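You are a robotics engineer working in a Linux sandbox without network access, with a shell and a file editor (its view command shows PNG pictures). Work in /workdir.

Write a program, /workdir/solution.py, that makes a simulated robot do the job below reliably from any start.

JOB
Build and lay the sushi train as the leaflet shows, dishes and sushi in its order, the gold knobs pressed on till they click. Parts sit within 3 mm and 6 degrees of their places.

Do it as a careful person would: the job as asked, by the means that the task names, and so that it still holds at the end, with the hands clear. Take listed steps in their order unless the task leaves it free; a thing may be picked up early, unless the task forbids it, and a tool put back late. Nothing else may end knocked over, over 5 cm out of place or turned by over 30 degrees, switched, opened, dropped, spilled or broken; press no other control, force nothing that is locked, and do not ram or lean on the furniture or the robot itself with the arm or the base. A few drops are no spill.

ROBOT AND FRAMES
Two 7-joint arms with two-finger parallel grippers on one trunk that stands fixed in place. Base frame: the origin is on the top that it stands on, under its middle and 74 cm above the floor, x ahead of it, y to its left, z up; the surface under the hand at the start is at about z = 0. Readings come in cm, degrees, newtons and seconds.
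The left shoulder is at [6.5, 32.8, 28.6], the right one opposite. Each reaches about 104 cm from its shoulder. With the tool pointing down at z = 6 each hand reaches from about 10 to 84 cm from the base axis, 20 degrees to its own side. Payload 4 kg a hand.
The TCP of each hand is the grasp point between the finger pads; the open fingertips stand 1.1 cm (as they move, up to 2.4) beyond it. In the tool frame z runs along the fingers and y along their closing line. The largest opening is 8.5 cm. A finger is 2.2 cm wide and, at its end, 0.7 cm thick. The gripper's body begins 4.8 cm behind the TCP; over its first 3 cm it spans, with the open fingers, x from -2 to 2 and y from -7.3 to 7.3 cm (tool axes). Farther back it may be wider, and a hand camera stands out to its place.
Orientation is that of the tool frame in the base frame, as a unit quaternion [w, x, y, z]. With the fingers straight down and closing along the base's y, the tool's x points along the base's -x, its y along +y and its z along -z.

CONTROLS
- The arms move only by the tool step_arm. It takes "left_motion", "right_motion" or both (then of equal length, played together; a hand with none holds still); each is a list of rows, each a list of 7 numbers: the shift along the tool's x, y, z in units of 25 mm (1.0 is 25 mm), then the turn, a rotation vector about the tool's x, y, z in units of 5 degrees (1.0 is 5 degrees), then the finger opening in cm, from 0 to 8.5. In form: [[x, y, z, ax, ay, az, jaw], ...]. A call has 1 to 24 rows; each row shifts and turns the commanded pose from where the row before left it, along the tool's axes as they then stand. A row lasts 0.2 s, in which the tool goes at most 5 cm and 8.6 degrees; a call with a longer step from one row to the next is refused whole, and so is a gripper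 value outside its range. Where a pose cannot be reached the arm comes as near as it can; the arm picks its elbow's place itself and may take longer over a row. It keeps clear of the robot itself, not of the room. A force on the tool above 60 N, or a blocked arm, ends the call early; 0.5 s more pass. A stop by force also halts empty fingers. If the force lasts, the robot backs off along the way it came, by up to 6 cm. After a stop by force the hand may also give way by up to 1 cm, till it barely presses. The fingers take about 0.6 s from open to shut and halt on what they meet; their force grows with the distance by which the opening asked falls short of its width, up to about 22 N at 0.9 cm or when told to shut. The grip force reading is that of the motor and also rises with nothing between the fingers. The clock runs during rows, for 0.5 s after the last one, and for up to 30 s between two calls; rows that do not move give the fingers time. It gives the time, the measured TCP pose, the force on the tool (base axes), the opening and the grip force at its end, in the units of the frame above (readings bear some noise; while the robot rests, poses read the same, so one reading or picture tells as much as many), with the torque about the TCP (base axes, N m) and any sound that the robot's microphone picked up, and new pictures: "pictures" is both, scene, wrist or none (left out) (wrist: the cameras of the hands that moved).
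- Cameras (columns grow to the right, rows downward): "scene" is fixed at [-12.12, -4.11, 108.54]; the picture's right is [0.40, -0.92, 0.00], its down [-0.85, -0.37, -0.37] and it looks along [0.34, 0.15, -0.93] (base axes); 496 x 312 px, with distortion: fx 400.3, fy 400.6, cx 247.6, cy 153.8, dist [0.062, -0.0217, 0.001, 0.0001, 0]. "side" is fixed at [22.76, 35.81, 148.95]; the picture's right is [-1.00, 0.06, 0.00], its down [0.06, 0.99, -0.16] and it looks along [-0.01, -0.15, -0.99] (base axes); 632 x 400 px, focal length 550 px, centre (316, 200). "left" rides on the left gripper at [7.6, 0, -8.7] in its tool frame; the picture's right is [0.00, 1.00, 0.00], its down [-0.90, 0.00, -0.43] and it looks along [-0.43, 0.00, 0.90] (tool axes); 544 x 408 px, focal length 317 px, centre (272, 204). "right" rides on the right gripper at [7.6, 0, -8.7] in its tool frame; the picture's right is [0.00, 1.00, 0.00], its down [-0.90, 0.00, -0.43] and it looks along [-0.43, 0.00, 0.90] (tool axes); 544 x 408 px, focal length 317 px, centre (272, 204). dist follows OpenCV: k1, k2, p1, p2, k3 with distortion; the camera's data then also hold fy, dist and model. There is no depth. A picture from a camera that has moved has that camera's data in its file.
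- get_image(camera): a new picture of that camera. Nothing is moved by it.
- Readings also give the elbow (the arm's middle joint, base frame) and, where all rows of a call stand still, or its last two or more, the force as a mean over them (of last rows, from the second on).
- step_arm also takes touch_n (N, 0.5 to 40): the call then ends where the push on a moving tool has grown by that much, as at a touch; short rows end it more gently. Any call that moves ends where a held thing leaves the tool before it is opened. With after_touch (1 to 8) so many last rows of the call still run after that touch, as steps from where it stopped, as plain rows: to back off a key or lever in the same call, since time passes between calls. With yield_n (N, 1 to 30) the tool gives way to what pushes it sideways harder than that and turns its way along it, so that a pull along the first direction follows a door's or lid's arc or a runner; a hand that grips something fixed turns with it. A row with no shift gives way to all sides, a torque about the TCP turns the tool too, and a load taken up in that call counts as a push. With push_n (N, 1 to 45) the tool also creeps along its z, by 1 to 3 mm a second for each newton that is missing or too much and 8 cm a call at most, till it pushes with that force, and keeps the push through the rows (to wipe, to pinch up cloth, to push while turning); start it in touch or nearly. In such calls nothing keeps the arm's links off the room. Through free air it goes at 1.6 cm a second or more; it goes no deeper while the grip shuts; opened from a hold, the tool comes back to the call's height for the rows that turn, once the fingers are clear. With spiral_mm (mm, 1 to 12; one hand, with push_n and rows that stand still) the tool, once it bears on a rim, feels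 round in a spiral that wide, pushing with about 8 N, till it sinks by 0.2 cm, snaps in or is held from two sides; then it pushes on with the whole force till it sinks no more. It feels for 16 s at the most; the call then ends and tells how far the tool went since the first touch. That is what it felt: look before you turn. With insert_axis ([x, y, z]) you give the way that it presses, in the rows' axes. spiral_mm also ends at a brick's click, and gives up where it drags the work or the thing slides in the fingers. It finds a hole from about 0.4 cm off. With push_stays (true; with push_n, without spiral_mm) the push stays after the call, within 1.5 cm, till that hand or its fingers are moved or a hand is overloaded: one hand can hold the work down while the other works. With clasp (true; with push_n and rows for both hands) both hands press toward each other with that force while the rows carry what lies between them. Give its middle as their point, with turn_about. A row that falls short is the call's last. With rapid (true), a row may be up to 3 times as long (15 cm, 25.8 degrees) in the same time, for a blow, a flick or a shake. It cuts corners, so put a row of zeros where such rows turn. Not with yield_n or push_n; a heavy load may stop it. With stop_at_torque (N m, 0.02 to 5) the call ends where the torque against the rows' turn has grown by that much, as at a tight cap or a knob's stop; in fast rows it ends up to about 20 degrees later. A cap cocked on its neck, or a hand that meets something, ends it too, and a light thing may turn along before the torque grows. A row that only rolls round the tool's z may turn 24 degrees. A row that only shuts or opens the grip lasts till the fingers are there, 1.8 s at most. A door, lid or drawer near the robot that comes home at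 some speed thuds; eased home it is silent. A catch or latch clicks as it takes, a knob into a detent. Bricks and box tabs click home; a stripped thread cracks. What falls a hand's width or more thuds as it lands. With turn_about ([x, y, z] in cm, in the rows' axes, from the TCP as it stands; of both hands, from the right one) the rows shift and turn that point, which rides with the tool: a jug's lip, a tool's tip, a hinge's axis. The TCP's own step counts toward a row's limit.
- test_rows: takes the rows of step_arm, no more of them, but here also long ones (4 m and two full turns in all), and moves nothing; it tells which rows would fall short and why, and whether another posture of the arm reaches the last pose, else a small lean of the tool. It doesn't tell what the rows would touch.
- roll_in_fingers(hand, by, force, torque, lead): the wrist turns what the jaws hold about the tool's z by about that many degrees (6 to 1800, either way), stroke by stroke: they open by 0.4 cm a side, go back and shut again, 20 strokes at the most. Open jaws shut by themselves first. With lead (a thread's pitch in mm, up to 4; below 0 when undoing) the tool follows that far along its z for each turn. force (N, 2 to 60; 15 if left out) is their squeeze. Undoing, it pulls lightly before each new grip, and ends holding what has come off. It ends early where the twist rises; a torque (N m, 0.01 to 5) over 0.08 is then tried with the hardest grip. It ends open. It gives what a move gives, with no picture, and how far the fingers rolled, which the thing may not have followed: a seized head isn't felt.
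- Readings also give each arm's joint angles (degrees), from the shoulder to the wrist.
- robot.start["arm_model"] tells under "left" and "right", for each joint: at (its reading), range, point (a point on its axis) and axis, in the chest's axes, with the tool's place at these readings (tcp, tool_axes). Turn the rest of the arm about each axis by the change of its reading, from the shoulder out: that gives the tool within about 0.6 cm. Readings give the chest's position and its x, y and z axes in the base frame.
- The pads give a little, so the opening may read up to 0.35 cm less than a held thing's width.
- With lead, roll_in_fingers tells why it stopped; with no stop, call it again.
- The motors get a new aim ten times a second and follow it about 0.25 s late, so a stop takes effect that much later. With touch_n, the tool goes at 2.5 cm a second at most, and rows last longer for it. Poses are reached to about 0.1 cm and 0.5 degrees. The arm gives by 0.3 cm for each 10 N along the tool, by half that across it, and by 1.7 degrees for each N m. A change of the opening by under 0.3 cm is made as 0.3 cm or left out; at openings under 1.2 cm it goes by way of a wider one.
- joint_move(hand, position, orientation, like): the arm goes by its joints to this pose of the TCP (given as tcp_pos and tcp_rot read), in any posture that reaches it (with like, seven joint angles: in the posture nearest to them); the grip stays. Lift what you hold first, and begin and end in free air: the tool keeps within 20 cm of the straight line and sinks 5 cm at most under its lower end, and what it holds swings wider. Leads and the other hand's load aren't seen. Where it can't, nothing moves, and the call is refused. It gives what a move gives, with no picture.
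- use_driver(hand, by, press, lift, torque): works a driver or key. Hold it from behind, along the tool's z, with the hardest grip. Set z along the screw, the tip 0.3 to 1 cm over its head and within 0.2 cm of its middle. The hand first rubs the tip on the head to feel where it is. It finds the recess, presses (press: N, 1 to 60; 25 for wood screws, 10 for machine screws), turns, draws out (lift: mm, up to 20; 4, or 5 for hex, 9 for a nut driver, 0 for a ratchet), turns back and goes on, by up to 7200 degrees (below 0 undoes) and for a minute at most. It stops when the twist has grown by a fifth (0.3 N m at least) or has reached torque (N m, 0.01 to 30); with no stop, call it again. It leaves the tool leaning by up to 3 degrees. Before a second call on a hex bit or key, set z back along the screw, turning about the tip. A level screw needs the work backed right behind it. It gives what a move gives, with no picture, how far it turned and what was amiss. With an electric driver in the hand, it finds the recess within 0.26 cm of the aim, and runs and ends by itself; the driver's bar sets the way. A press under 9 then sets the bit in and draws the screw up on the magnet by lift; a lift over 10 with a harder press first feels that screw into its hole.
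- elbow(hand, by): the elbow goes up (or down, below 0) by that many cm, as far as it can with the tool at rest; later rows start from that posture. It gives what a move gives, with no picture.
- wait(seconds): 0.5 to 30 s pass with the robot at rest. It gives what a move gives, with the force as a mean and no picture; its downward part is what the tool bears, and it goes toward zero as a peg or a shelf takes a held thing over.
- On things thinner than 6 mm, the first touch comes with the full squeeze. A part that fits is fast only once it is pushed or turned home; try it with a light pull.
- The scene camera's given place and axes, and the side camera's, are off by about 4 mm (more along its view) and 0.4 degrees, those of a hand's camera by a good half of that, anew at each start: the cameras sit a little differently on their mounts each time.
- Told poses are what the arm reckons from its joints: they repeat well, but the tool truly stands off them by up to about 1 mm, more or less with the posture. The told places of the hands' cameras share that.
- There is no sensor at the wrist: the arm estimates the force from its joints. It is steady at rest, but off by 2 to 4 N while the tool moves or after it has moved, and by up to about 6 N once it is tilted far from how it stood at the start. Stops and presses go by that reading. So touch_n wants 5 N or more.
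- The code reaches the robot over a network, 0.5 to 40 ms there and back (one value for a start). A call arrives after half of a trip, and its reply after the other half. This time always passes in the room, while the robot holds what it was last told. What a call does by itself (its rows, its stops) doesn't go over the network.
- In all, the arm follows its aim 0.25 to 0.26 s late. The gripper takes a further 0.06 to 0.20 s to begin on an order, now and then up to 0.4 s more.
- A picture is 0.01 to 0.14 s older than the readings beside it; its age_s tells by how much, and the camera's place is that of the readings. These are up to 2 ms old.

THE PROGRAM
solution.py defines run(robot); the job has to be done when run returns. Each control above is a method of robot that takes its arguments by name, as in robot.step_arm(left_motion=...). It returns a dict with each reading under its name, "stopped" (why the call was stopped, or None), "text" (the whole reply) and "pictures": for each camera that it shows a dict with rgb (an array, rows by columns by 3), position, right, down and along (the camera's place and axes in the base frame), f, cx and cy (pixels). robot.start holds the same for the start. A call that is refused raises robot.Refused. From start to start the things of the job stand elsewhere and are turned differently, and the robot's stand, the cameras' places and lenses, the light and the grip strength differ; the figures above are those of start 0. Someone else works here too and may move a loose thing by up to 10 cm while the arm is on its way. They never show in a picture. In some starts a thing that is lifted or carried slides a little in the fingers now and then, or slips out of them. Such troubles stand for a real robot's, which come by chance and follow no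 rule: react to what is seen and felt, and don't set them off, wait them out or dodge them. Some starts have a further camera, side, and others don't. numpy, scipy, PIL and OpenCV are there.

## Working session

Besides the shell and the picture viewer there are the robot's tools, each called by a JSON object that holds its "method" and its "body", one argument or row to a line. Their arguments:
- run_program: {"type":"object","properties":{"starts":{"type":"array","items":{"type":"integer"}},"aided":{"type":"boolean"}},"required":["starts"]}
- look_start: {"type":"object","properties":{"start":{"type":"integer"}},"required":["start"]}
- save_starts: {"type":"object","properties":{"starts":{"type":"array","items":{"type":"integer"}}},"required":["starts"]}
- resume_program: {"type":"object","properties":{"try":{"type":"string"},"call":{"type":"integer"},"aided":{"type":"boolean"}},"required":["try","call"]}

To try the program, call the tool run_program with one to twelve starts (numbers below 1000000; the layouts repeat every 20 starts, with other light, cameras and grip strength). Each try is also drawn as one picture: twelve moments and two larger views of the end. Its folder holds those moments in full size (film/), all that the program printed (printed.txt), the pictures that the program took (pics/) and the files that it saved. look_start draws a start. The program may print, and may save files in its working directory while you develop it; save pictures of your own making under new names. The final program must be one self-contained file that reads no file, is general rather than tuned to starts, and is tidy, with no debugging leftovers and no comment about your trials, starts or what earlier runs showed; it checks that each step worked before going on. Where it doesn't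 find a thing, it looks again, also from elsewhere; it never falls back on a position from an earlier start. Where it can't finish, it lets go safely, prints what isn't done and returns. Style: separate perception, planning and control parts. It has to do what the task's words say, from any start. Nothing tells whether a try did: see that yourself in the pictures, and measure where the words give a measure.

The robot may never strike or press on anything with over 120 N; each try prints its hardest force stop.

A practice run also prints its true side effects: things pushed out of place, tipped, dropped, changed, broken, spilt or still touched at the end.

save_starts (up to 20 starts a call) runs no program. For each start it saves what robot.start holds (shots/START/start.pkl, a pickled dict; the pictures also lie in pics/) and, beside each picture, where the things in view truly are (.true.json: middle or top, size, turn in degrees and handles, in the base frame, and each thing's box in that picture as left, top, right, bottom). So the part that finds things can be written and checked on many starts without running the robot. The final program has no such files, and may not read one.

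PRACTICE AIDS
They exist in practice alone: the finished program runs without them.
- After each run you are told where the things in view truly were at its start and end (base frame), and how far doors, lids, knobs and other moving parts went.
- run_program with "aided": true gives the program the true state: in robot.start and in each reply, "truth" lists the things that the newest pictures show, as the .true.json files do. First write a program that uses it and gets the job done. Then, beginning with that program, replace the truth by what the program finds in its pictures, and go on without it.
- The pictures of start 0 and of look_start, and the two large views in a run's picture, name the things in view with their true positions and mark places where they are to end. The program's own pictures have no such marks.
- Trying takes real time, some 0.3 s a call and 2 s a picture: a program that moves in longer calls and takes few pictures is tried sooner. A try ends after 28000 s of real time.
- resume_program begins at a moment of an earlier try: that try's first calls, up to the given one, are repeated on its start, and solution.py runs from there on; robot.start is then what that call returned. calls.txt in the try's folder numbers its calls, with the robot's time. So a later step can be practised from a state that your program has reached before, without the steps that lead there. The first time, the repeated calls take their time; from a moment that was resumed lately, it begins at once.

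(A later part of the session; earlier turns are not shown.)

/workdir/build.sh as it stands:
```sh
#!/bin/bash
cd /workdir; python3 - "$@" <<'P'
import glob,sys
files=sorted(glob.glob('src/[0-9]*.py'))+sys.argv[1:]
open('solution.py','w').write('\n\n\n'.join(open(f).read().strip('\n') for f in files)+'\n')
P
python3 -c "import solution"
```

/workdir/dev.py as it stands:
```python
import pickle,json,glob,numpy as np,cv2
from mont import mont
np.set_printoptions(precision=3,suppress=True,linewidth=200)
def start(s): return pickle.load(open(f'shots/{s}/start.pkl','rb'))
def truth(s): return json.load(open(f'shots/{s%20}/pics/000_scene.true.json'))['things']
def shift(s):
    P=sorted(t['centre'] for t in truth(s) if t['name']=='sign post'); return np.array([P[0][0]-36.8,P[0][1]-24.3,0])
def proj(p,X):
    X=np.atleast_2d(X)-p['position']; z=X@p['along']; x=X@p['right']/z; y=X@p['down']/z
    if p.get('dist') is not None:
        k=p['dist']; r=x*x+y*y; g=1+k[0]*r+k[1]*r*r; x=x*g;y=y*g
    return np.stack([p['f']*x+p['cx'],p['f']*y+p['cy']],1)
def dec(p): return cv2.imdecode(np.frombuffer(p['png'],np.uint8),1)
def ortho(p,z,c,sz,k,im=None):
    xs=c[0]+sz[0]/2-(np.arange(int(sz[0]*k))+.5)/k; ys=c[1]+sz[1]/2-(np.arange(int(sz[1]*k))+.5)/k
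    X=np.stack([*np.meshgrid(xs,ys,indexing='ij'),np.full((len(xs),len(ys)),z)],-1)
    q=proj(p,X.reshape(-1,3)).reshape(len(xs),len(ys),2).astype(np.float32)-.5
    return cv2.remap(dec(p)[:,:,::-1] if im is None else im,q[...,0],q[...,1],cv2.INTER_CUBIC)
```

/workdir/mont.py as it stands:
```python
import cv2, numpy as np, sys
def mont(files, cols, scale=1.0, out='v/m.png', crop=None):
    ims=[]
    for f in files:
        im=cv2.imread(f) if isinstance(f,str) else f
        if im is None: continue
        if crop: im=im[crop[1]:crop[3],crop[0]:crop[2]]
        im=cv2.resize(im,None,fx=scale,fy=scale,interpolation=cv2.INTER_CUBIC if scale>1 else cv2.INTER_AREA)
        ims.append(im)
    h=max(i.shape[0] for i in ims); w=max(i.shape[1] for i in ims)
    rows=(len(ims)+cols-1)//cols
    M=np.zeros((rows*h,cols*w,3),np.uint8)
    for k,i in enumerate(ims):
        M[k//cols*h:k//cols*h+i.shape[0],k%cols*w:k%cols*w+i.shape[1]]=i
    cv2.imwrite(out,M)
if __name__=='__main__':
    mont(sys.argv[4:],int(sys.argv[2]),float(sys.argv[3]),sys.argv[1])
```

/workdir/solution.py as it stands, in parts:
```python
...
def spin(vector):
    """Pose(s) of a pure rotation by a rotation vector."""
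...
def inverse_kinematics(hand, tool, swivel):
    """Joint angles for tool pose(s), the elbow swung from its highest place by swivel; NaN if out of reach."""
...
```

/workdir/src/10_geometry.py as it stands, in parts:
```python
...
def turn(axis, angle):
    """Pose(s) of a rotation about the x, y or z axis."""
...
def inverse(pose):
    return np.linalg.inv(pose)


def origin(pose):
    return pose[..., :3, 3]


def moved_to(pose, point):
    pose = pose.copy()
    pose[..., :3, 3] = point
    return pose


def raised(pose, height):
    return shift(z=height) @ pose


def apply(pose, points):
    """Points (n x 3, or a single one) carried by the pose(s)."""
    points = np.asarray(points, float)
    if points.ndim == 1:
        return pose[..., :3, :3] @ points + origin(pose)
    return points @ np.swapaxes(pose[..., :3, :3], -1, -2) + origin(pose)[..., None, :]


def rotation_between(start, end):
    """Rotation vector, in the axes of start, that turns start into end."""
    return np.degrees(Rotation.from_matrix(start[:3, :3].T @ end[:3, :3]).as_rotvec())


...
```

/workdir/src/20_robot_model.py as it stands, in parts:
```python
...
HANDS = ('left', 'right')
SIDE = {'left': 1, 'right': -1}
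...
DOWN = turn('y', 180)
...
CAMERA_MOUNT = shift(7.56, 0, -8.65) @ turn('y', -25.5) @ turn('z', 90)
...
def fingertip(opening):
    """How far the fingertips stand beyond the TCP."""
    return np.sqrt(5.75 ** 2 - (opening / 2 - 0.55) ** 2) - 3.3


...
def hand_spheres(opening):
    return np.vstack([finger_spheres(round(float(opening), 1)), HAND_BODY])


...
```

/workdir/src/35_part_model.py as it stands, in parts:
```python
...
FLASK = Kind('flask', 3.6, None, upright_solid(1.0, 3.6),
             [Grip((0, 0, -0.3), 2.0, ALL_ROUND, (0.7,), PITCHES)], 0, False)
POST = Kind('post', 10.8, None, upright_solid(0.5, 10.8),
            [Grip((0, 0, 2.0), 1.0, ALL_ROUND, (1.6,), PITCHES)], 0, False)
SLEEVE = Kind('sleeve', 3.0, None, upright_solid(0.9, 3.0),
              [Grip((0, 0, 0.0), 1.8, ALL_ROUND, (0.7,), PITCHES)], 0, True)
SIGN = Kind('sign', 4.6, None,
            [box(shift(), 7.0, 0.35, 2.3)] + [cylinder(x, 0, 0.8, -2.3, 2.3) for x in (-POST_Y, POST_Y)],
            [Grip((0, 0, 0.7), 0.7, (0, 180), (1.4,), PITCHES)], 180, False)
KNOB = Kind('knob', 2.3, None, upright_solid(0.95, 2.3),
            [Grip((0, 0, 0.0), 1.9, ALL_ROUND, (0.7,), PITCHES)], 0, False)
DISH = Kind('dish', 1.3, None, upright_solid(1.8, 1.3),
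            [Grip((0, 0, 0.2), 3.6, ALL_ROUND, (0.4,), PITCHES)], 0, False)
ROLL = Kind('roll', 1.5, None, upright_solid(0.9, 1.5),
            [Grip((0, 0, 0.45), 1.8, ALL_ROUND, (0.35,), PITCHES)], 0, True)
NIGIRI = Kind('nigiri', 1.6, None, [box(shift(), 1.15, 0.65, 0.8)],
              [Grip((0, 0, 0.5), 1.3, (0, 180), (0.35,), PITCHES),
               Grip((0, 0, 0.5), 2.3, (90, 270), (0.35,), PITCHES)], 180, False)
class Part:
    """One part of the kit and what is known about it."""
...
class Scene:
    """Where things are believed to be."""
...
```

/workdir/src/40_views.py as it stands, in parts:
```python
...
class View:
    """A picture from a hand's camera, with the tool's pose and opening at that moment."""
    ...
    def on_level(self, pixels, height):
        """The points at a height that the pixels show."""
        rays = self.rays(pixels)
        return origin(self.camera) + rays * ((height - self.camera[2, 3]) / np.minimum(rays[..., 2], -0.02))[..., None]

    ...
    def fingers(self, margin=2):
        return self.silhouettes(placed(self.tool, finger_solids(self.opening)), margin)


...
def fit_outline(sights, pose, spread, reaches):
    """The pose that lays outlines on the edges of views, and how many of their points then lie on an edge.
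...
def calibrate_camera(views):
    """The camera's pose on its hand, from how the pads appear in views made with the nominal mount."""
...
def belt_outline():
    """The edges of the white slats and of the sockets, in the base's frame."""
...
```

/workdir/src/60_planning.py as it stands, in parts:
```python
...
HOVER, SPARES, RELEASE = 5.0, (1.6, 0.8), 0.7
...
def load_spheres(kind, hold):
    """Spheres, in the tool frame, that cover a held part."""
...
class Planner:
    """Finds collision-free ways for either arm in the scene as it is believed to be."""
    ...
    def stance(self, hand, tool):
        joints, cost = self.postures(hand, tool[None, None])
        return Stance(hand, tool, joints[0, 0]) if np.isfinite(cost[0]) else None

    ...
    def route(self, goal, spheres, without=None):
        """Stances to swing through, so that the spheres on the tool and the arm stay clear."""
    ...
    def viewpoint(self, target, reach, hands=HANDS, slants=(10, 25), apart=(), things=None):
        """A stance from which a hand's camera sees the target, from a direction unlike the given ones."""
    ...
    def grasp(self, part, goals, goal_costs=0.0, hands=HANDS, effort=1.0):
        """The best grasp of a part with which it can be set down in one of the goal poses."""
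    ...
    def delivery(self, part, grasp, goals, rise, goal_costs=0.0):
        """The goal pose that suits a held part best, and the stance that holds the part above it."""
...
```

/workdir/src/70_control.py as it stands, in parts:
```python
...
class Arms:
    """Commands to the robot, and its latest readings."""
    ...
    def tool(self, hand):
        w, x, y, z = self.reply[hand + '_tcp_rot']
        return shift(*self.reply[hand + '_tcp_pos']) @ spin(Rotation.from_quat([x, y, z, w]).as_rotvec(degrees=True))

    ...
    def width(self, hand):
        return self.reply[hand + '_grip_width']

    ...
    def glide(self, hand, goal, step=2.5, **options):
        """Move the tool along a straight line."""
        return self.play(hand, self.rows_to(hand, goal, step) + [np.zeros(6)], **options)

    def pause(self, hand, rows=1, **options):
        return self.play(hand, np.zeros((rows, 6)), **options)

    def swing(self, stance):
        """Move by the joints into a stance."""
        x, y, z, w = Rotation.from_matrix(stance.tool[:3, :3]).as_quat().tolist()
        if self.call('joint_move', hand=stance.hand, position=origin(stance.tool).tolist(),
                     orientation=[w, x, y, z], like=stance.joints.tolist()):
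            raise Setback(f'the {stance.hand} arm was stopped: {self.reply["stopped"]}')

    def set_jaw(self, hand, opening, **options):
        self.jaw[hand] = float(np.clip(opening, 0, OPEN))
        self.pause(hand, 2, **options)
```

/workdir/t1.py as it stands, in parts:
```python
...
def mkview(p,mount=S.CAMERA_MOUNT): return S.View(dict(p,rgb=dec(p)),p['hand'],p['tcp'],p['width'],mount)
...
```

View /workdir/v/m.png

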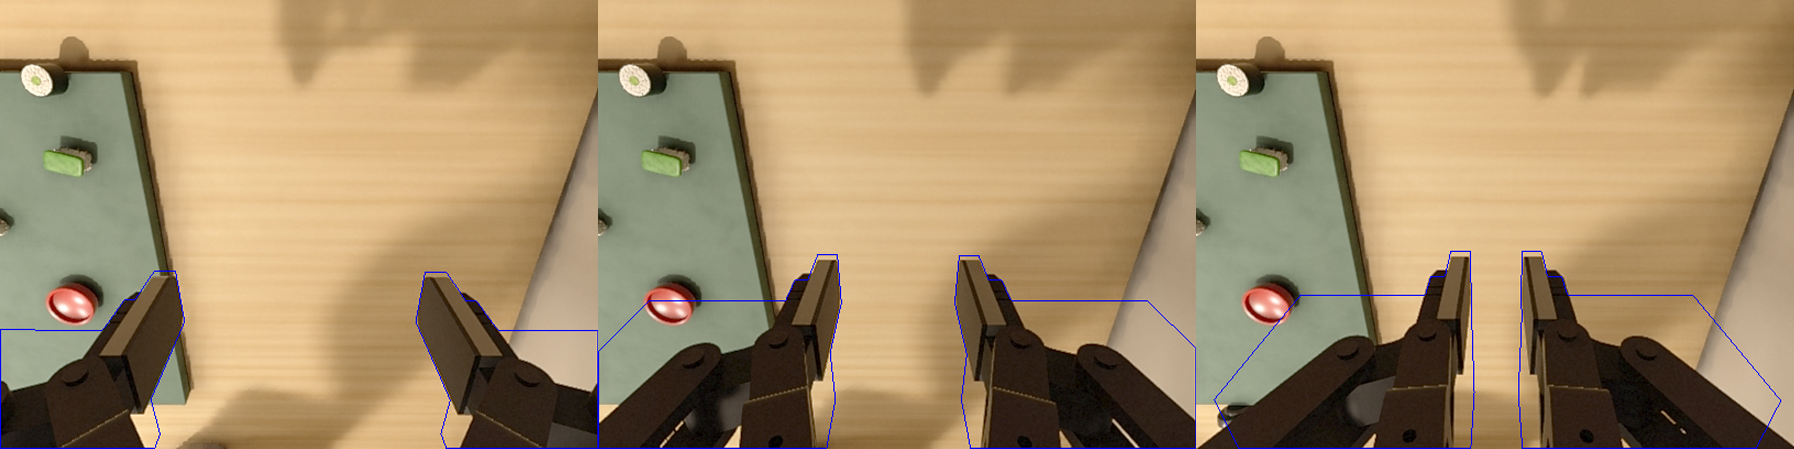

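```bash
cd /workdir && python3 -c "
from dev import *
for s in (1,5,6,7):
  print(s,shift(s),[(t['name'][:9],t['centre'][:2],t['tilt']) for t in truth(s)])
"
mkdir -p x && cat > x/common.py <<'EOF'
import pickle, time
np.set_printoptions(precision=2, suppress=True, linewidth=200)
KINDS = {'flask': FLASK, 'post': POST, 'sleeve': SLEEVE, 'sign': SIGN, 'dish': DISH, 'roll': ROLL, 'nigiri': NIGIRI}
LOG = []


class Dev:
    def __init__(s, robot, site, truth):
        s.arms = Arms(robot); s.scene = Scene(); s.plan = Planner(s.scene, s.arms)
        s.scene.board = s.scene.base = shift(*site, 0)
        s.scene.leaflet = s.scene.board @ shift(17.5, 0, 0)
        s.mount = {h: CAMERA_MOUNT for h in HANDS}
        for t in truth:
            k = KINDS[t['name'].split()[-1]]
            s.scene.parts.append(Part(t['name'], k, shift(*t['centre']) @ turn('z', t['yaw'])))

    def part(s, name, k=0):
        return [p for p in s.scene.parts if name in p.name][k]

    def look(s, hand, tag, move=True):
        if move:
            s.arms.pause(hand, pictures='wrist')
        r = s.arms.reply; p = dict(r['pictures'][hand])
        v = View(p, hand, r[hand + '_tcp_pos'], r[hand + '_grip_width'], s.mount[hand])
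        p['png'] = cv2.imencode('.png', p.pop('rgb'))[1].tobytes()
        p.update(tag=tag, hand=hand, tcp=np.array(r[hand + '_tcp_pos']), width=r[hand + '_grip_width'], truth=r.get('truth'),
                 joints=r[hand + '_joint angles'], tools={h: s.arms.tool(h) for h in HANDS})
        LOG.append(p); pickle.dump(LOG, open('log.pkl', 'wb'))
        return v

    def go(s, stance, part=None, hold=None):
        sp = hand_spheres(s.arms.width(stance.hand))
        if hold is not None:
            sp = np.vstack([sp, load_spheres(part.kind, hold)])
        for st in s.plan.route(stance, sp, part if hold is not None else None):
            s.arms.swing(st)

    def park(s, hand):
        s.go(s.plan.stance(hand, s.scene.board @ shift(-3, 47 * SIDE[hand], 22) @ turn('z', 180) @ DOWN))

    def say(s, hand, tag):
        r = s.arms.reply
        print(tag, r[hand + '_tcp_pos'], 'F', r[hand + '_contact_force'], 'w', r[hand + '_grip_width'], r['stopped'], 't', r['clock'])

    def aim(s, hand, target, dist, heading, slant):
        R = turn('z', heading) @ turn('y', 25.5 - slant) @ DOWN; C = R @ CAMERA_MOUNT
        st = s.plan.stance(hand, moved_to(R, np.array(target) - dist * C[:3, 2] - origin(C)))
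        if st is None:
            print('no stance', hand, target, heading, slant); return False
        try:
            s.go(st)
        except Setback as e:
            print(e); return False
        return True

    def touch(s, hand, x, y, z0, z1, tag):
        T = s.arms.tool(hand)
        s.arms.glide(hand, moved_to(T, [x, y, max(z0, T[2, 3])])); s.arms.glide(hand, moved_to(T, [x, y, z0]))
        s.arms.glide(hand, moved_to(T, [x, y, z1]), 0.15, touch_n=6)
        s.say(hand, tag); print('   tip z', s.arms.tool(hand)[2, 3] - fingertip(s.arms.width(hand)))
        s.arms.glide(hand, T)
EOF
cat > x/e1.py <<'EOF'
def run(robot):
    truth = robot.start['truth']
    P = sorted(t['centre'] for t in truth if t['name'] == 'sign post')
    d = Dev(robot, (P[0][0] - 3, P[0][1] - 28.3), truth); a = d.arms; sc = d.scene
    for h in HANDS:
        d.mount[h] = calibrate_camera([d.look(h, 'start', False)])
        T = a.tool(h)
        if T[2, 3] > 24: a.glide(h, moved_to(T, [*T[:2, 3], 24]), 4)
        d.park(h)
    c = apply(sc.base, [0, 0, 6.2])
    for h in HANDS:
        for heading in (0, 90, 180, 270):
            if d.aim(h, c, 22, heading, 25.5):
                v = d.look(h, 'base'); B, n = fit_outline([(v, belt_outline(), v.fingers())], sc.board, [.3, .3, .3, .3, .3, 1.5], (4, 4, 3, 2, 2))
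                print(h, heading, origin(B), rotation_between(np.eye(4), B), n)
        if h == 'right':
            a.set_jaw(h, 0); d.go(d.plan.stance(h, sc.board @ shift(0, 0, 13) @ turn('z', 180) @ DOWN))
            d.touch(h, c[0], c[1] + 4, 9.5, 6.5, 'deck'); d.touch(h, c[0] + 5.2, c[1], 9.5, 7.5, 'belt')
            d.touch(h, c[0], c[1] + 7.75, 11, 9, 'socket'); d.touch(h, c[0] - 6.6, c[1], 9.5, 7.5, 'seat')
            a.set_jaw(h, 8.5)
        d.park(h)
    for name, k in (('post', 0), ('sign', 0), ('sleeve', 0), ('flask', 0)):
        p = d.part(name, k) if name != 'sign' else d.part('sushi sign')
        for slant in (5, 60):
            try:
                st = d.plan.viewpoint(origin(p.pose) + [0, 0, 4 * (name == 'post')], 15, ('left',), (slant,)); d.go(st); d.look('left', name)
            except Setback as e: print(name, e)
    d.park('left')
EOF
./build.sh x/common.py x/e1.py
```

```text
1 [0. 0. 0.] [('mini soy ', [21.4, 15.2], 0), ('sign post', [36.8, 30.5], 0), ('red post ', [40.8, 26.5], 0), ('sign post', [36.8, 24.3], 0), ('red post ', [29.6, 26.3], 0), ('slip-on s', [45.5, 29.0], 0), ('red foote', [46.1, -35.2], 0), ('egg nigir', [43.8, -28.8], 0), ('blue foot', [21.1, -29.8], 0), ('carrot ni', [28.7, -26.3], 0), ('white foo', [45.2, -7.4], 0), ('seaweed r', [43.6, -40.8], 0), ('green foo', [18.1, -21.0], 69), ('beetroot ', [44.5, -21.3], 0), ('black foo', [19.2, -44.3], 33), ('cucumber ', [37.2, -44.7], 0)]
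5 [-5.  0.  0.] [('mini soy ', [18.6, 27.3], 0), ('sign post', [31.8, 30.5], 0), ('red post ', [26.8, 34.1], 0), ('sign post', [31.8, 24.3], 0), ('red post ', [34.0, 20.3], 0), ('slip-on s', [39.8, 33.6], 0), ('red foote', [40.1, -37.2], 0), ('egg nigir', [38.0, -43.9], 0), ('blue foot', [14.2, -22.4], 0), ('carrot ni', [40.9, -26.4], 0), ('white foo', [40.2, -9.1], 0), ('seaweed r', [41.7, -42.3], 0), ('green foo', [14.5, -31.1], 0), ('beetroot ', [28.2, -25.1], 0), ('black foo', [17.2, -14.4], 0), ('cucumber ', [31.9, -40.5], 0)]
6 [ 0. -5.  0.] [('mini soy ', [28.7, 20.5], 0), ('sign post', [36.8, 25.5], 0), ('red post ', [33.7, 16.1], 0), ('sign post', [36.8, 19.3], 0), ('red post ', [33.7, 20.1], 0), ('slip-on s', [47.2, 21.0], 0), ('red foote', [46.8, -38.4], 0), ('egg nigir', [47.5, -45.4], 0), ('blue foot', [19.0, -30.9], 0), ('carrot ni', [46.1, -20.0], 0), ('white foo', [33.1, -31.2], 0), ('seaweed r', [41.6, -43.8], 0), ('green foo', [23.5, -46.0], 0), ('beetroot ', [45.6, -7.7], 0), ('black foo', [18.1, -22.9], 75), ('cucumber ', [30.2, -46.4], 0)]
7 [0. 0. 0.] [('mini soy ', [17.7, -4.4], 0), ('sign post', [36.8, 30.5], 0), ('red post ', [32.1, 25.5], 0), ('sign post', [36.8, 24.3], 0), ('red post ', [30.5, 36.7], 0), ('slip-on s', [47.2, 27.6], 0), ('red foote', [49.5, -33.4], 68), ('egg nigir', [29.5, -40.9], 0), ('blue foot', [22.7, 8.4], 0), ('carrot ni', [45.5, -1.3], 0), ('white foo', [44.9, -11.3], 0), ('seaweed r', [42.7, -40.5], 0), ('green foo', [18.1, -42.9], 66), ('beetroot ', [36.0, -25.8], 0), ('black foo', [21.5, -21.2], 0), ('cucumber ', [41.6, -31.5], 0)]
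```

{"method": "run_program", "body": {
  "starts": [1],
  "aided": true
}}

```text
start 1: the program crashed; ended at 8 s after 2 calls; force stops 0; side effects: none; picture: runs/006_start1/film.png
truly, at the start (base frame, cm): mini soy flask middle [21.4, 15.2, 3.5], turned 28.0 degrees; sign post middle [36.8, 30.5, 7.1], turned -90.0 degrees; red post sleeve middle [40.8, 26.5, 3.2], turned -115.0 degrees; sign post middle [36.8, 24.3, 7.1], turned -90.0 degrees; red post sleeve middle [29.6, 26.3, 3.2], turned -25.0 degrees; slip-on sushi sign middle [45.5, 29.0, 4.0], turned 82.0 degrees; red footed dish middle [46.1, -35.2, 2.4], turned 52.0 degrees; egg nigiri middle [43.8, -28.8, 2.5], turned 42.0 degrees; blue footed dish middle [21.1, -29.8, 2.4], turned -14.0 degrees; carrot nigiri middle [28.7, -26.3, 2.5], turned -110.0 degrees; white footed dish middle [45.2, -7.4, 2.4], turned 113.0 degrees; seaweed roll middle [43.6, -40.8, 2.5], turned 165.0 degrees; green footed dish middle [18.1, -21.0, 1.7], turned 16.0 degrees; beetroot nigiri middle [44.5, -21.3, 2.5], turned -87.0 degrees; black footed dish middle [19.2, -44.3, 1.1], turned -27.0 degrees; cucumber nigiri middle [37.2, -44.7, 0.8], turned 136.0 degrees
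truly, at the end (base frame, cm): mini soy flask middle [21.4, 15.2, 3.5], turned 28.0 degrees; sign post middle [36.8, 30.5, 7.1], turned -90.0 degrees; red post sleeve middle [40.8, 26.5, 3.2], turned -115.0 degrees; sign post middle [36.8, 24.3, 7.1], turned -90.0 degrees; red post sleeve middle [29.6, 26.3, 3.2], turned -25.0 degrees; slip-on sushi sign middle [45.5, 29.0, 4.0], turned 82.0 degrees; red footed dish middle [46.1, -35.2, 2.4], turned 52.0 degrees; egg nigiri middle [43.8, -28.8, 2.5], turned 42.0 degrees; blue footed dish middle [21.1, -29.8, 2.4], turned -14.0 degrees; carrot nigiri middle [28.7, -26.3, 2.5], turned -110.0 degrees; white footed dish middle [45.2, -7.4, 2.4], turned 113.0 degrees; seaweed roll middle [43.6, -40.8, 2.5], turned 165.0 degrees; green footed dish middle [18.1, -21.0, 1.7], turned 16.0 degrees; beetroot nigiri middle [44.5, -21.3, 2.5], turned -87.0 degrees; black footed dish middle [19.2, -44.3, 1.1], turned -27.0 degrees; cucumber nigiri middle [37.2, -44.7, 0.8], turned 136.0 degrees
Traceback (most recent call last):
  File "solution.py", line 922, in run
    d.mount[h] = calibrate_camera([d.look(h, 'start', False)])
                                   ~~~~~~^^^^^^^^^^^^^^^^^^^
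  File "solution.py", line 876, in look
    r = s.arms.reply; p = dict(r['pictures'][hand])
                               ~~~~~~~~~~~~~^^^^^^
KeyError: 'right'
```

```bash
cd /workdir && python3 - <<'EOF'
s=open('x/e1.py').read()
s=s.replace("""False)])
        T = a.tool(h)""","""False)])
    for h in HANDS:
        T = a.tool(h)""")
open('x/e1.py','w').write(s)
EOF
cat > mock.py <<'EOF'
"""Kinematic mock of the robot: catches code errors before a real try."""
from dev import *
import solution as S, os, copy
from scipy.spatial.transform import Rotation as Rot
class Mock:
    class Refused(Exception): pass
    def __init__(s,n):
        s.start=start(n); s.start['truth']=truth(n); s.r={k:v for k,v in s.start.items()}; s.calls=0; s.pics=0
        a=S.Arms(s); s.T={h:a.tool(h) for h in S.HANDS}
    def out(s,pics=()):
        s.calls+=1; r=dict(s.r); r['stopped']=None; r['pictures']={}
        for h in S.HANDS:
            x,y,z,w=Rot.from_matrix(s.T[h][:3,:3]).as_quat(); r[h+'_tcp_pos']=s.T[h][:3,3].round(2).tolist(); r[h+'_tcp_rot']=[w,x,y,z]
        for h in pics:
            C=s.T[h]@S.CAMERA_MOUNT; s.pics+=1; r['pictures'][h]=dict(s.start['pictures'][h],position=C[:3,3],right=C[:3,0],down=C[:3,1],along=C[:3,2])
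        return r
    def step_arm(s,left_motion=None,right_motion=None,pictures=None,**kw):
        hs=[]
        for h,m in (('left',left_motion),('right',right_motion)):
            if m is None: continue
            hs.append(h); assert 1<=len(m)<=24
            for row in m:
                assert np.linalg.norm(row[:3])<=2.001 and np.linalg.norm(row[3:6])<=8.6/5 and 0<=row[6]<=8.5,row
                s.T[h]=s.T[h]@S.shift(*np.array(row[:3])*2.5)@S.spin(np.array(row[3:6])*5); s.r[h+'_grip_width']=row[6]
            q=S.inverse_kinematics(h,s.T[h],np.arange(-60,61,3.)); d=np.nan_to_num(np.linalg.norm(q-s.r[h+'_joint angles'],axis=1),nan=1e9)
            if d.min()<1e8: s.r[h+'_joint angles']=q[d.argmin()].tolist()
            else: print('MOCK: no ik',h,s.T[h][:3,3])
            s.r['clock']+=.2*len(m)+.5
        return s.out(hs if pictures else ())
    def joint_move(s,hand,position,orientation,like):
        w,x,y,z=orientation; s.T[hand]=S.shift(*position)@S.spin(Rot.from_quat([x,y,z,w]).as_rotvec(degrees=True))
        s.r['clock']+=1+np.abs(np.array(like)-s.r[hand+'_joint angles']).max()/25; s.r[hand+'_joint angles']=like; return s.out()
    def wait(s,seconds): s.r['clock']+=seconds; return s.out()
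if __name__=='__main__':
    import sys,time
    m=Mock(int(sys.argv[1])); os.makedirs('/tmp/mock',exist_ok=True); os.chdir('/tmp/mock'); t=time.time(); S.run(m); print('calls',m.calls,'pics',m.pics,'clock',m.r['clock'],'cpu',time.time()-t)
EOF
./build.sh x/common.py x/e1.py && python3 mock.py 1
```

```text
left 0 [33.74 -4.02 -0.13] [0.66 0.17 0.58] 77
left 90 [33.98 -4.02 -0.13] [-0.63 -0.87 -0.37] 76
left 180 [33.96 -3.98  0.02] [-0.14 -0.69  0.12] 73
left 270 [33.61 -3.97 -0.07] [ 0.56  1.03 -0.19] 66
right 0 [33.73 -4.06  0.1 ] [ 0.07 -0.31 -0.5 ] 63
right 90 [33.66 -3.87 -0.2 ] [0.19 0.11 0.45] 55
right 180 [33.81 -3.95  0.13] [-0.2   0.06 -0.39] 53
right 270 [33.87 -4.16 -0.2 ] [-0.85 -0.36  0.09] 62
deck [33.8, -0.0, 6.5] F [0.0, 0.0, 0.0] w 0.0 None t 83.74979849926653
   tip z 4.076364791498326
belt [39.0, -4.0, 7.5] F [0.0, 0.0, 0.0] w 0.0 None t 91.14979849926652
   tip z 5.076364791498326
socket [33.8, 3.75, 9.0] F [0.0, 0.0, 0.0] w 0.0 None t 98.54979849926653
   tip z 6.576364791498326
seat [27.2, -4.0, 7.5] F [0.0, 0.0, 0.0] w 0.0 None t 105.94979849926652
   tip z 5.076364791498326
calls 63 pics 16 clock 172.27946715268476 cpu 0.6655466556549072
```

{"method": "run_program", "body": {
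  "starts": [1],
  "aided": true
}}

```text
start 1: the program ran to its end; ended at 185 s after 63 calls; force stops 0; side effects: none; picture: runs/007_start1/film.png
truly, at the start (base frame, cm): mini soy flask middle [21.4, 15.2, 3.5], turned 28.0 degrees; sign post middle [36.8, 30.5, 7.1], turned -90.0 degrees; red post sleeve middle [40.8, 26.5, 3.2], turned -115.0 degrees; sign post middle [36.8, 24.3, 7.1], turned -90.0 degrees; red post sleeve middle [29.6, 26.3, 3.2], turned -25.0 degrees; slip-on sushi sign middle [45.5, 29.0, 4.0], turned 82.0 degrees; red footed dish middle [46.1, -35.2, 2.4], turned 52.0 degrees; egg nigiri middle [43.8, -28.8, 2.5], turned 42.0 degrees; blue footed dish middle [21.1, -29.8, 2.4], turned -14.0 degrees; carrot nigiri middle [28.7, -26.3, 2.5], turned -110.0 degrees; white footed dish middle [45.2, -7.4, 2.4], turned 113.0 degrees; seaweed roll middle [43.6, -40.8, 2.5], turned 165.0 degrees; green footed dish middle [18.1, -21.0, 1.7], turned 16.0 degrees; beetroot nigiri middle [44.5, -21.3, 2.5], turned -87.0 degrees; black footed dish middle [19.2, -44.3, 1.1], turned -27.0 degrees; cucumber nigiri middle [37.2, -44.7, 0.8], turned 136.0 degrees
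truly, at the end (base frame, cm): mini soy flask middle [21.4, 15.2, 3.5], turned 28.0 degrees; sign post middle [36.8, 30.5, 7.1], turned -90.0 degrees; red post sleeve middle [40.8, 26.5, 3.2], turned -115.0 degrees; sign post middle [36.8, 24.3, 7.1], turned -90.0 degrees; red post sleeve middle [29.6, 26.3, 3.2], turned -25.0 degrees; slip-on sushi sign middle [45.5, 29.0, 4.0], turned 82.0 degrees; red footed dish middle [46.1, -35.2, 2.4], turned 52.0 degrees; egg nigiri middle [43.8, -28.8, 2.5], turned 42.0 degrees; blue footed dish middle [21.1, -29.8, 2.4], turned -14.0 degrees; carrot nigiri middle [28.7, -26.3, 2.5], turned -110.0 degrees; white footed dish middle [45.2, -7.4, 2.4], turned 113.0 degrees; seaweed roll middle [43.6, -40.8, 2.5], turned 165.0 degrees; green footed dish middle [18.1, -21.0, 1.7], turned 17.0 degrees; beetroot nigiri middle [44.5, -21.3, 2.5], turned -87.0 degrees; black footed dish middle [19.2, -44.3, 1.1], turned -27.0 degrees; cucumber nigiri middle [37.2, -44.7, 0.8], turned 136.0 degrees
left 0 [33.69 -4.05  0.14] [-0.55  0.55 -0.65] 365
left 90 [33.73 -4.05  0.13] [ 0.17  0.44 -0.42] 368
left 180 [33.87 -4.03  0.11] [ 0.27 -0.7  -0.49] 370
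left 270 [33.84 -4.1   0.06] [-0.64 -0.78 -0.28] 387
right 0 [33.61 -4.05  0.16] [-0.58  0.51 -0.74] 322
right 90 [33.71 -4.08  0.19] [-0.16  0.49 -0.52] 357
right 180 [33.91 -3.98  0.14] [ 0.35 -0.76 -0.53] 337
right 270 [33.82 -4.    0.05] [-0.45 -0.8  -0.33] 364
deck [33.79, 0.02, 8.09] F [-0.8, 0.6, 1.9] w 0.0 stopped in row 13 (right hand): the force on the tool changed by as much as was asked; the commanded pose now lies on the row's line, as far along as the tool got t 93.1
   tip z 5.666364791498326
belt [38.99, -3.99, 8.6] F [-1.0, 1.3, 2.2] w 0.0 stopped in row 10 (right hand): the force on the tool changed by as much as was asked; the commanded pose now lies on the row's line, as far along as the tool got t 99.4
   tip z 6.176364791498326
socket [33.83, 3.73, 9.91] F [-0.3, -0.2, 1.3] w 0.0 stopped in row 11 (right hand): the force on the tool changed by as much as was asked; the commanded pose now lies on the row's line, as far along as the tool got t 105.9
   tip z 7.4863647914983265
seat [27.18, -3.99, 8.91] F [-0.5, -0.1, 1.0] w 0.0 stopped in row 8 (right hand): the force on the tool changed by as much as was asked; the commanded pose now lies on the row's line, as far along as the tool got t 111.9
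   tip z 6.4863647914983265
```

```bash
cd /workdir && sed -i 's/DECK_TOP, BELT_TOP, SEAT_TOP, SOCKET_TOP = .*/DECK_TOP, BELT_TOP, SEAT_TOP, SOCKET_TOP = 5.7, 6.22, 6.5, 7.5/' src/30_site_model.py && python3 -c "
from dev import *
L=pickle.load(open('runs/007_start1/log.pkl','rb'))
print([p['tag'] for p in L])
mont([dec(p)[20:330,90:454,::-1] for p in L[10:]],4,1.35,'v/m.png')
"
```

```text
['start', 'start', 'base', 'base', 'base', 'base', 'base', 'base', 'base', 'base', 'post', 'post', 'sign', 'sign', 'sleeve', 'sleeve', 'flask', 'flask']
```

View /workdir/v/m.png

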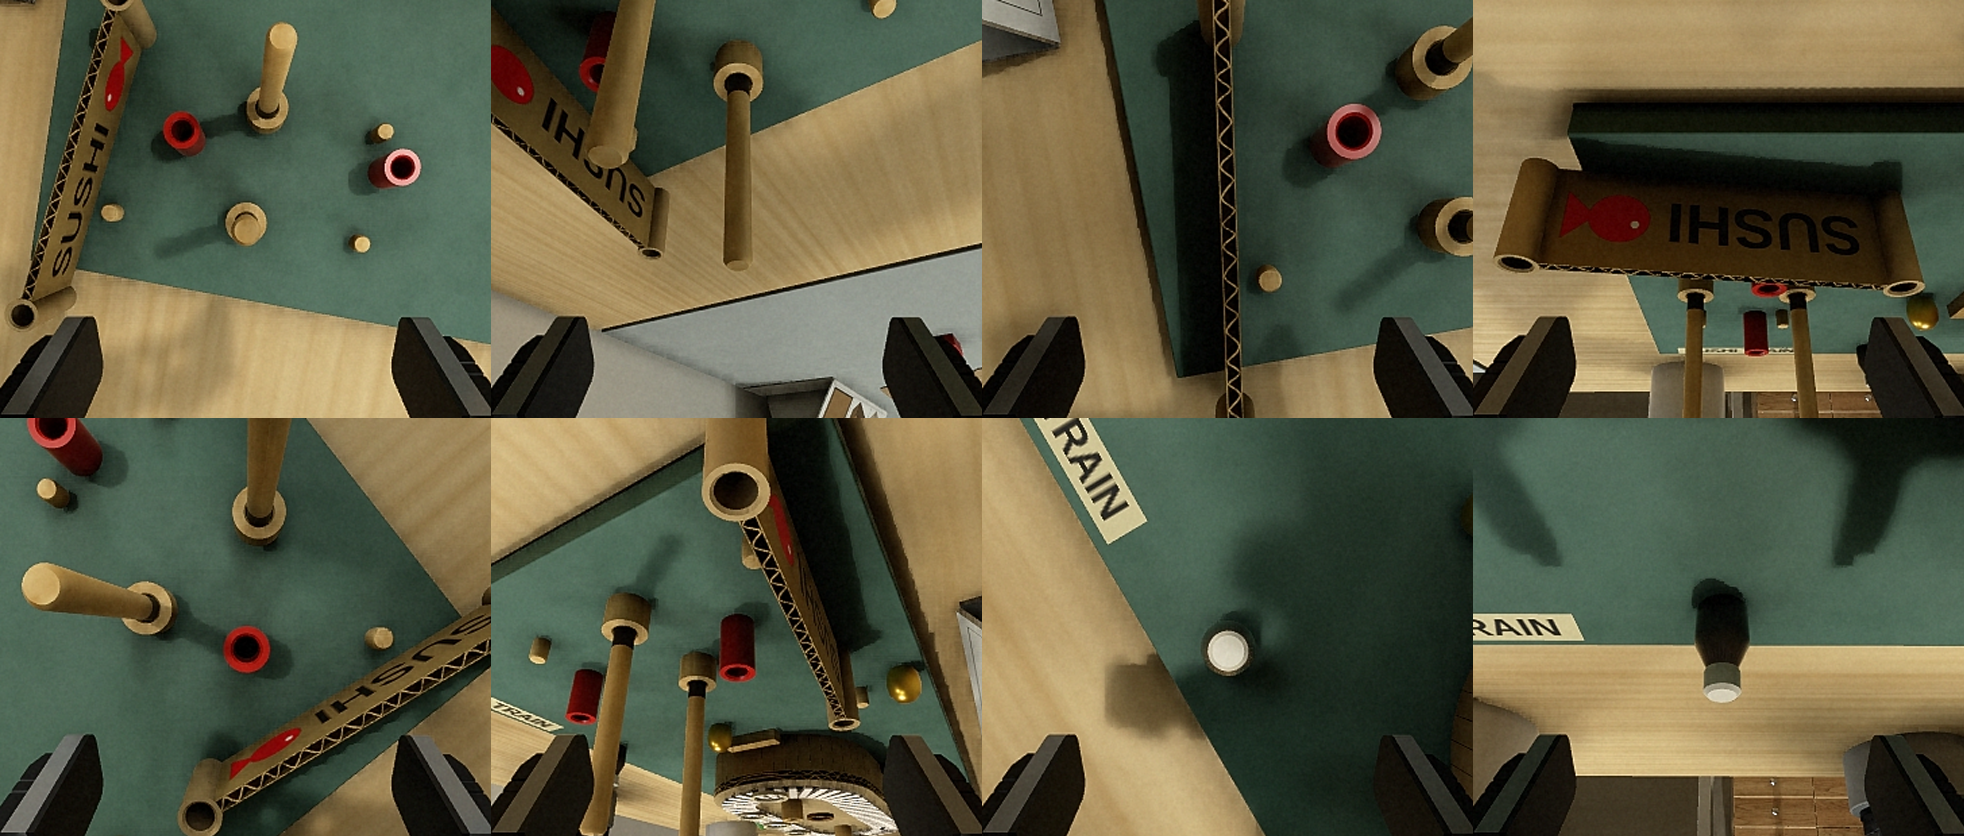

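```bash
cd /workdir && cat >> x/common.py <<'EOF'

    def around(s, goal, kind):
        return goal @ turn('z', np.arange(0, 360, kind.period or 15))

    def pick(s, p, goal, hands=HANDS):
        a = s.arms; goals = s.around(goal, p.kind)
        g = s.plan.grasp(p, goals, hands=hands); h = g.hand
        a.set_jaw(h, g.opening); s.go(g.hover); s.look(h, 'hover ' + p.name)
        a.glide(h, g.tool, 1.0, touch_n=8); a.set_jaw(h, 0); s.say(h, 'grip ' + p.name)
        a.glide(h, raised(g.tool, 5), 1.5)
        return g

    def carry(s, p, g, goal, rise):
        G, st = s.plan.delivery(p, g, s.around(goal, p.kind), rise)
        s.go(st, p, g.hold); s.look(g.hand, 'above ' + p.name)
        return G @ inverse(g.hold), G

    def release(s, p, g, G, up=6):
        a = s.arms; h = g.hand
        a.set_jaw(h, g.width + RELEASE); p.pose = G
        a.glide(h, raised(a.tool(h), up), pictures='wrist'); s.look(h, 'placed ' + p.name, False)
        for t in a.reply.get('truth') or []:
            if t['name'] == p.name: print('   truth', t['centre'], t['tilt'], t['yaw'], t['foot_top_z'], 'goal', origin(G))
EOF
python3 - <<'EOF'
from t1 import *
L=pickle.load(open('runs/007_start1/log.pkl','rb')); M=S.calibrate_camera([mkview(L[0])]); print(M)
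v=mkview(L[15],M)
for u in ((904-491,685-418),(721-491,738-418)): print(v.on_level(np.array(u)/1.35+[90,20],2.8))
EOF
cat > x/e2.py <<'EOF'
def setup(robot):
    truth = robot.start['truth']
    P = sorted(t['centre'] for t in truth if t['name'] == 'sign post')
    d = Dev(robot, (P[0][0] - 3, P[0][1] - 28.3), truth); a = d.arms; sc = d.scene
    sc.base = shift(33.78, -4.05, 0) @ turn('z', -0.5)
    for h in HANDS:
        d.mount[h] = calibrate_camera([d.look(h, 'start', False)])
    for h in HANDS:
        T = a.tool(h)
        if T[2, 3] > 24: a.glide(h, moved_to(T, [*T[:2, 3], 24]), 4)
        d.park(h)
    return d


def run(robot):
    d = setup(robot); a = d.arms; sc = d.scene; h = 'left'
    d.aim('right', apply(sc.base, [0, 4, 11]), 22, 270, 80)
    p = d.part('flask'); goal = sc.base @ shift(0, 0, 5.7 + 1.8)
    g = d.pick(p, goal, (h,)); T, G = d.carry(p, g, goal, 3); d.look('right', 'side flask')
    a.glide(h, raised(T, 0.8)); a.glide(h, raised(T, -0.5), 0.15, touch_n=6); d.say(h, 'down'); print('   dz', a.tool(h)[2, 3] - T[2, 3])
    d.release(p, g, G)
    for k, y, err in ((1, -1, 0.0), (0, 1, 0.2)):
        p = d.part('sign post', k); goal = sc.base @ shift(err, y * 7.75, 5.7 + 5.4)
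        g = d.pick(p, goal, (h,)); T, G = d.carry(p, g, goal, 3); d.look('right', 'side post')
        a.glide(h, raised(T, 2.3)); a.glide(h, raised(T, -0.5), 0.15, touch_n=6); d.say(h, 'down'); print('   dz', a.tool(h)[2, 3] - T[2, 3])
        d.look('right', 'side post'); d.look(h, 'touch post')
        a.pause(h, 2, push_n=10, spiral_mm=4); d.say(h, 'spiral'); print('   d', origin(a.tool(h)) - origin(T), a.reply['text'][:400])
        d.release(p, g, G, 9)
EOF
./build.sh x/common.py x/e2.py && python3 mock.py 1 | tail -3
```

```text
[[ 0.   -0.9  -0.43  7.76]
 [ 1.    0.    0.   -0.06]
 [ 0.   -0.43  0.9  -8.84]
 [ 0.    0.    0.    1.  ]]
[47.3  17.02  2.8 ]
[32.53 14.69  2.8 ]
   truth [36.8, 30.5, 7.1] 0 -90.0 [1.7, 12.5] goal [34.05  3.7  11.1 ]
   truth [36.8, 24.3, 7.1] 0 -90.0 [1.7, 12.5] goal [34.05  3.7  11.1 ]
calls 52 pics 16 clock 82.92891768410709 cpu 0.7199084758758545
```

```bash
cd /workdir && python3 - <<'EOF'
s=open('x/e2.py').read()
s=s.replace("    for h in HANDS:\n        d.mount","    sc.parts += [Part('knob', KNOB, shift(x, y, 2.85)) for x, y in ((47.3, 17.0), (32.5, 14.7))]\n    for h in HANDS:\n        d.mount")
open('x/e2.py','w').write(s)
EOF
./build.sh x/common.py x/e2.py
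```

```text
(no output)
```

{"method": "run_program", "body": {
  "starts": [1],
  "aided": true
}}

```text
start 1: the program ran to its end; ended at 121 s after 52 calls; force stops 0; side effects: none; picture: runs/008_start1/film.png
truly, at the start (base frame, cm): mini soy flask middle [21.4, 15.2, 3.5], turned 28.0 degrees; sign post middle [36.8, 30.5, 7.1], turned -90.0 degrees; red post sleeve middle [40.8, 26.5, 3.2], turned -115.0 degrees; sign post middle [36.8, 24.3, 7.1], turned -90.0 degrees; red post sleeve middle [29.6, 26.3, 3.2], turned -25.0 degrees; slip-on sushi sign middle [45.5, 29.0, 4.0], turned 82.0 degrees; red footed dish middle [46.1, -35.2, 2.4], turned 52.0 degrees; egg nigiri middle [43.8, -28.8, 2.5], turned 42.0 degrees; blue footed dish middle [21.1, -29.8, 2.4], turned -14.0 degrees; carrot nigiri middle [28.7, -26.3, 2.5], turned -110.0 degrees; white footed dish middle [45.2, -7.4, 2.4], turned 113.0 degrees; seaweed roll middle [43.6, -40.8, 2.5], turned 165.0 degrees; green footed dish middle [18.1, -21.0, 1.7], turned 16.0 degrees; beetroot nigiri middle [44.5, -21.3, 2.5], turned -87.0 degrees; black footed dish middle [19.2, -44.3, 1.1], turned -27.0 degrees; cucumber nigiri middle [37.2, -44.7, 0.8], turned 136.0 degrees
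truly, at the end (base frame, cm): mini soy flask middle [33.9, -4.0, 7.5], turned 77.0 degrees; sign post middle [33.9, 3.9, 11.1], turned -140.0 degrees; red post sleeve middle [40.8, 26.5, 3.2], turned -115.0 degrees; sign post middle [33.8, -11.8, 11.1], turned -160.0 degrees; red post sleeve middle [29.6, 26.3, 3.2], turned -25.0 degrees; slip-on sushi sign middle [45.5, 29.0, 4.0], turned 82.0 degrees; red footed dish middle [46.1, -35.2, 2.4], turned 52.0 degrees; egg nigiri middle [43.8, -28.8, 2.5], turned 42.0 degrees; blue footed dish middle [21.1, -29.8, 2.4], turned -14.0 degrees; carrot nigiri middle [28.7, -26.3, 2.5], turned -110.0 degrees; white footed dish middle [45.2, -7.4, 2.4], turned 113.0 degrees; seaweed roll middle [43.6, -40.8, 2.5], turned 165.0 degrees; green footed dish middle [18.1, -21.0, 1.7], turned 17.0 degrees; beetroot nigiri middle [44.5, -21.3, 2.5], turned -87.0 degrees; black footed dish middle [19.2, -44.3, 1.1], turned -27.0 degrees; cucumber nigiri middle [37.2, -44.7, 0.8], turned 136.0 degrees
no stance right [33.81 -0.05 11.  ] 270 80
grip mini soy flask [21.52, 15.0, 4.96] F [1.7, 1.4, -0.3] w 1.96 None t 25.4
down [34.08, -4.03, 9.1] F [0.7, -0.4, 0.5] w 1.96 stopped in row 8 (left hand): the force on the tool changed by as much as was asked; the commanded pose now lies on the row's line, as far along as the tool got t 35.2
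   dz 0.1939542465117814
   truth [33.9, -4.0, 7.5] 0 77.0 [5.7, 9.4] goal [33.78 -4.05  7.5 ]
grip sign post [36.79, 24.32, 9.92] F [0.4, 0.6, -0.4] w 1.01 None t 46.8
down [33.76, -11.85, 13.93] F [1.0, -0.8, 1.1] w 1.01 stopped in row 21 (left hand): the force on the tool changed by as much as was asked; the commanded pose now lies on the row's line, as far along as the tool got t 58.1
   dz -0.01978260458602321
spiral [33.81, -11.68, 13.62] F [-0.8, -2.9, 8.9] w 1.01 None t 76.7
   d [ 0.1   0.12 -0.33] clock: 76.7
left_tcp_pos: [33.81, -11.68, 13.62]
left_tcp_rot: [0.006, 0.99, -0.143, 0.002]
left_contact_force: [-0.8, -2.9, 8.9]
left_mean force: [0.91, 1.09, 7.75]
left_torque: [-0.15, 0.38, -0.04]
left_grip_width: 1.01
left_gripper_force: 24.9
left_joint angles: [56.9, 38.1, -1.6, 85.0, 0.8, 56.2, -42.1]
left_elbow: [20.61, 11.58, 61.7]
right_tcp_pos: [30.81, -50.96, 22.03]
right_tcp_rot: [0.0,
   truth [36.8, 30.5, 7.1] 0 -90.0 [1.7, 12.5] goal [ 33.71 -11.8   11.1 ]
   truth [33.9, -11.7, 11.1] 2 -160.0 [5.7, 16.5] goal [ 33.71 -11.8   11.1 ]
grip sign post [36.8, 30.53, 9.99] F [0.9, -0.7, -0.3] w 1.01 None t 90.0
down [33.95, 3.71, 15.66] F [1.7, -1.6, 0.4] w 1.01 stopped in row 7 (left hand): the force on the tool changed by as much as was asked; the commanded pose now lies on the row's line, as far along as the tool got t 98.3
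   dz 1.7102173954139772
spiral [34.22, 3.42, 13.75] F [-2.5, 10.4, 8.0] w 1.01 None t 117.8
   d [ 0.17 -0.28 -0.2 ] clock: 117.8
left_tcp_pos: [34.22, 3.42, 13.75]
left_tcp_rot: [-0.013, 0.99, -0.139, 0.0]
left_contact_force: [-2.5, 10.4, 8.0]
left_mean force: [-0.78, 0.08, 7.26]
left_torque: [0.38, 0.09, -0.09]
left_grip_width: 1.01
left_gripper_force: 25.0
left_joint angles: [46.9, 26.2, -0.2, 107.3, 1.7, 47.4, -32.2]
left_elbow: [19.09, 19.81, 66.29]
right_tcp_pos: [30.81, -50.97, 22.02]
right_tcp_rot: [0.0,
   truth [33.9, 3.9, 11.1] 0 -140.0 [5.7, 16.5] goal [34.05  3.7  11.1 ]
   truth [33.8, -11.8, 11.1] 0 -160.0 [5.7, 16.5] goal [34.05  3.7  11.1 ]
```

```bash
cd /workdir && python3 -c "
from dev import *
L=pickle.load(open('runs/008_start1/log.pkl','rb'))
print([p['tag'] for p in L])
mont([dec(p)[60:360,152:392,::-1] for p in L[2:] if p['hand']=='left'],6,1.35,'v/m.png')
"; cat runs/008_start1/calls.txt | cut -c1-150 | sed -n 8,32p
```

```text
['start', 'start', 'hover mini soy flask', 'above mini soy flask', 'side flask', 'placed mini soy flask', 'hover sign post', 'above sign post', 'side post', 'side post', 'touch post', 'placed sign post', 'hover sign post', 'above sign post', 'side post', 'side post', 'touch post', 'placed sign post']
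8 24.3 s step_arm
9 25.4 s step_arm
10 26.9 s step_arm
11 29.7 s joint_move
12 30.7 s joint_move
13 31.4 s step_arm
14 32.2 s step_arm
15 33.1 s step_arm
16 35.2 s step_arm
17 36.3 s step_arm
18 37.6 s step_arm
19 38.5 s step_arm
20 40.9 s joint_move
21 42.0 s joint_move
22 42.7 s step_arm
23 45.5 s step_arm
24 46.8 s step_arm
25 48.3 s step_arm
26 51.0 s joint_move
27 51.7 s step_arm
28 52.4 s step_arm
29 53.3 s step_arm
30 58.1 s step_arm
31 58.8 s step_arm
32 59.6 s step_arm
```

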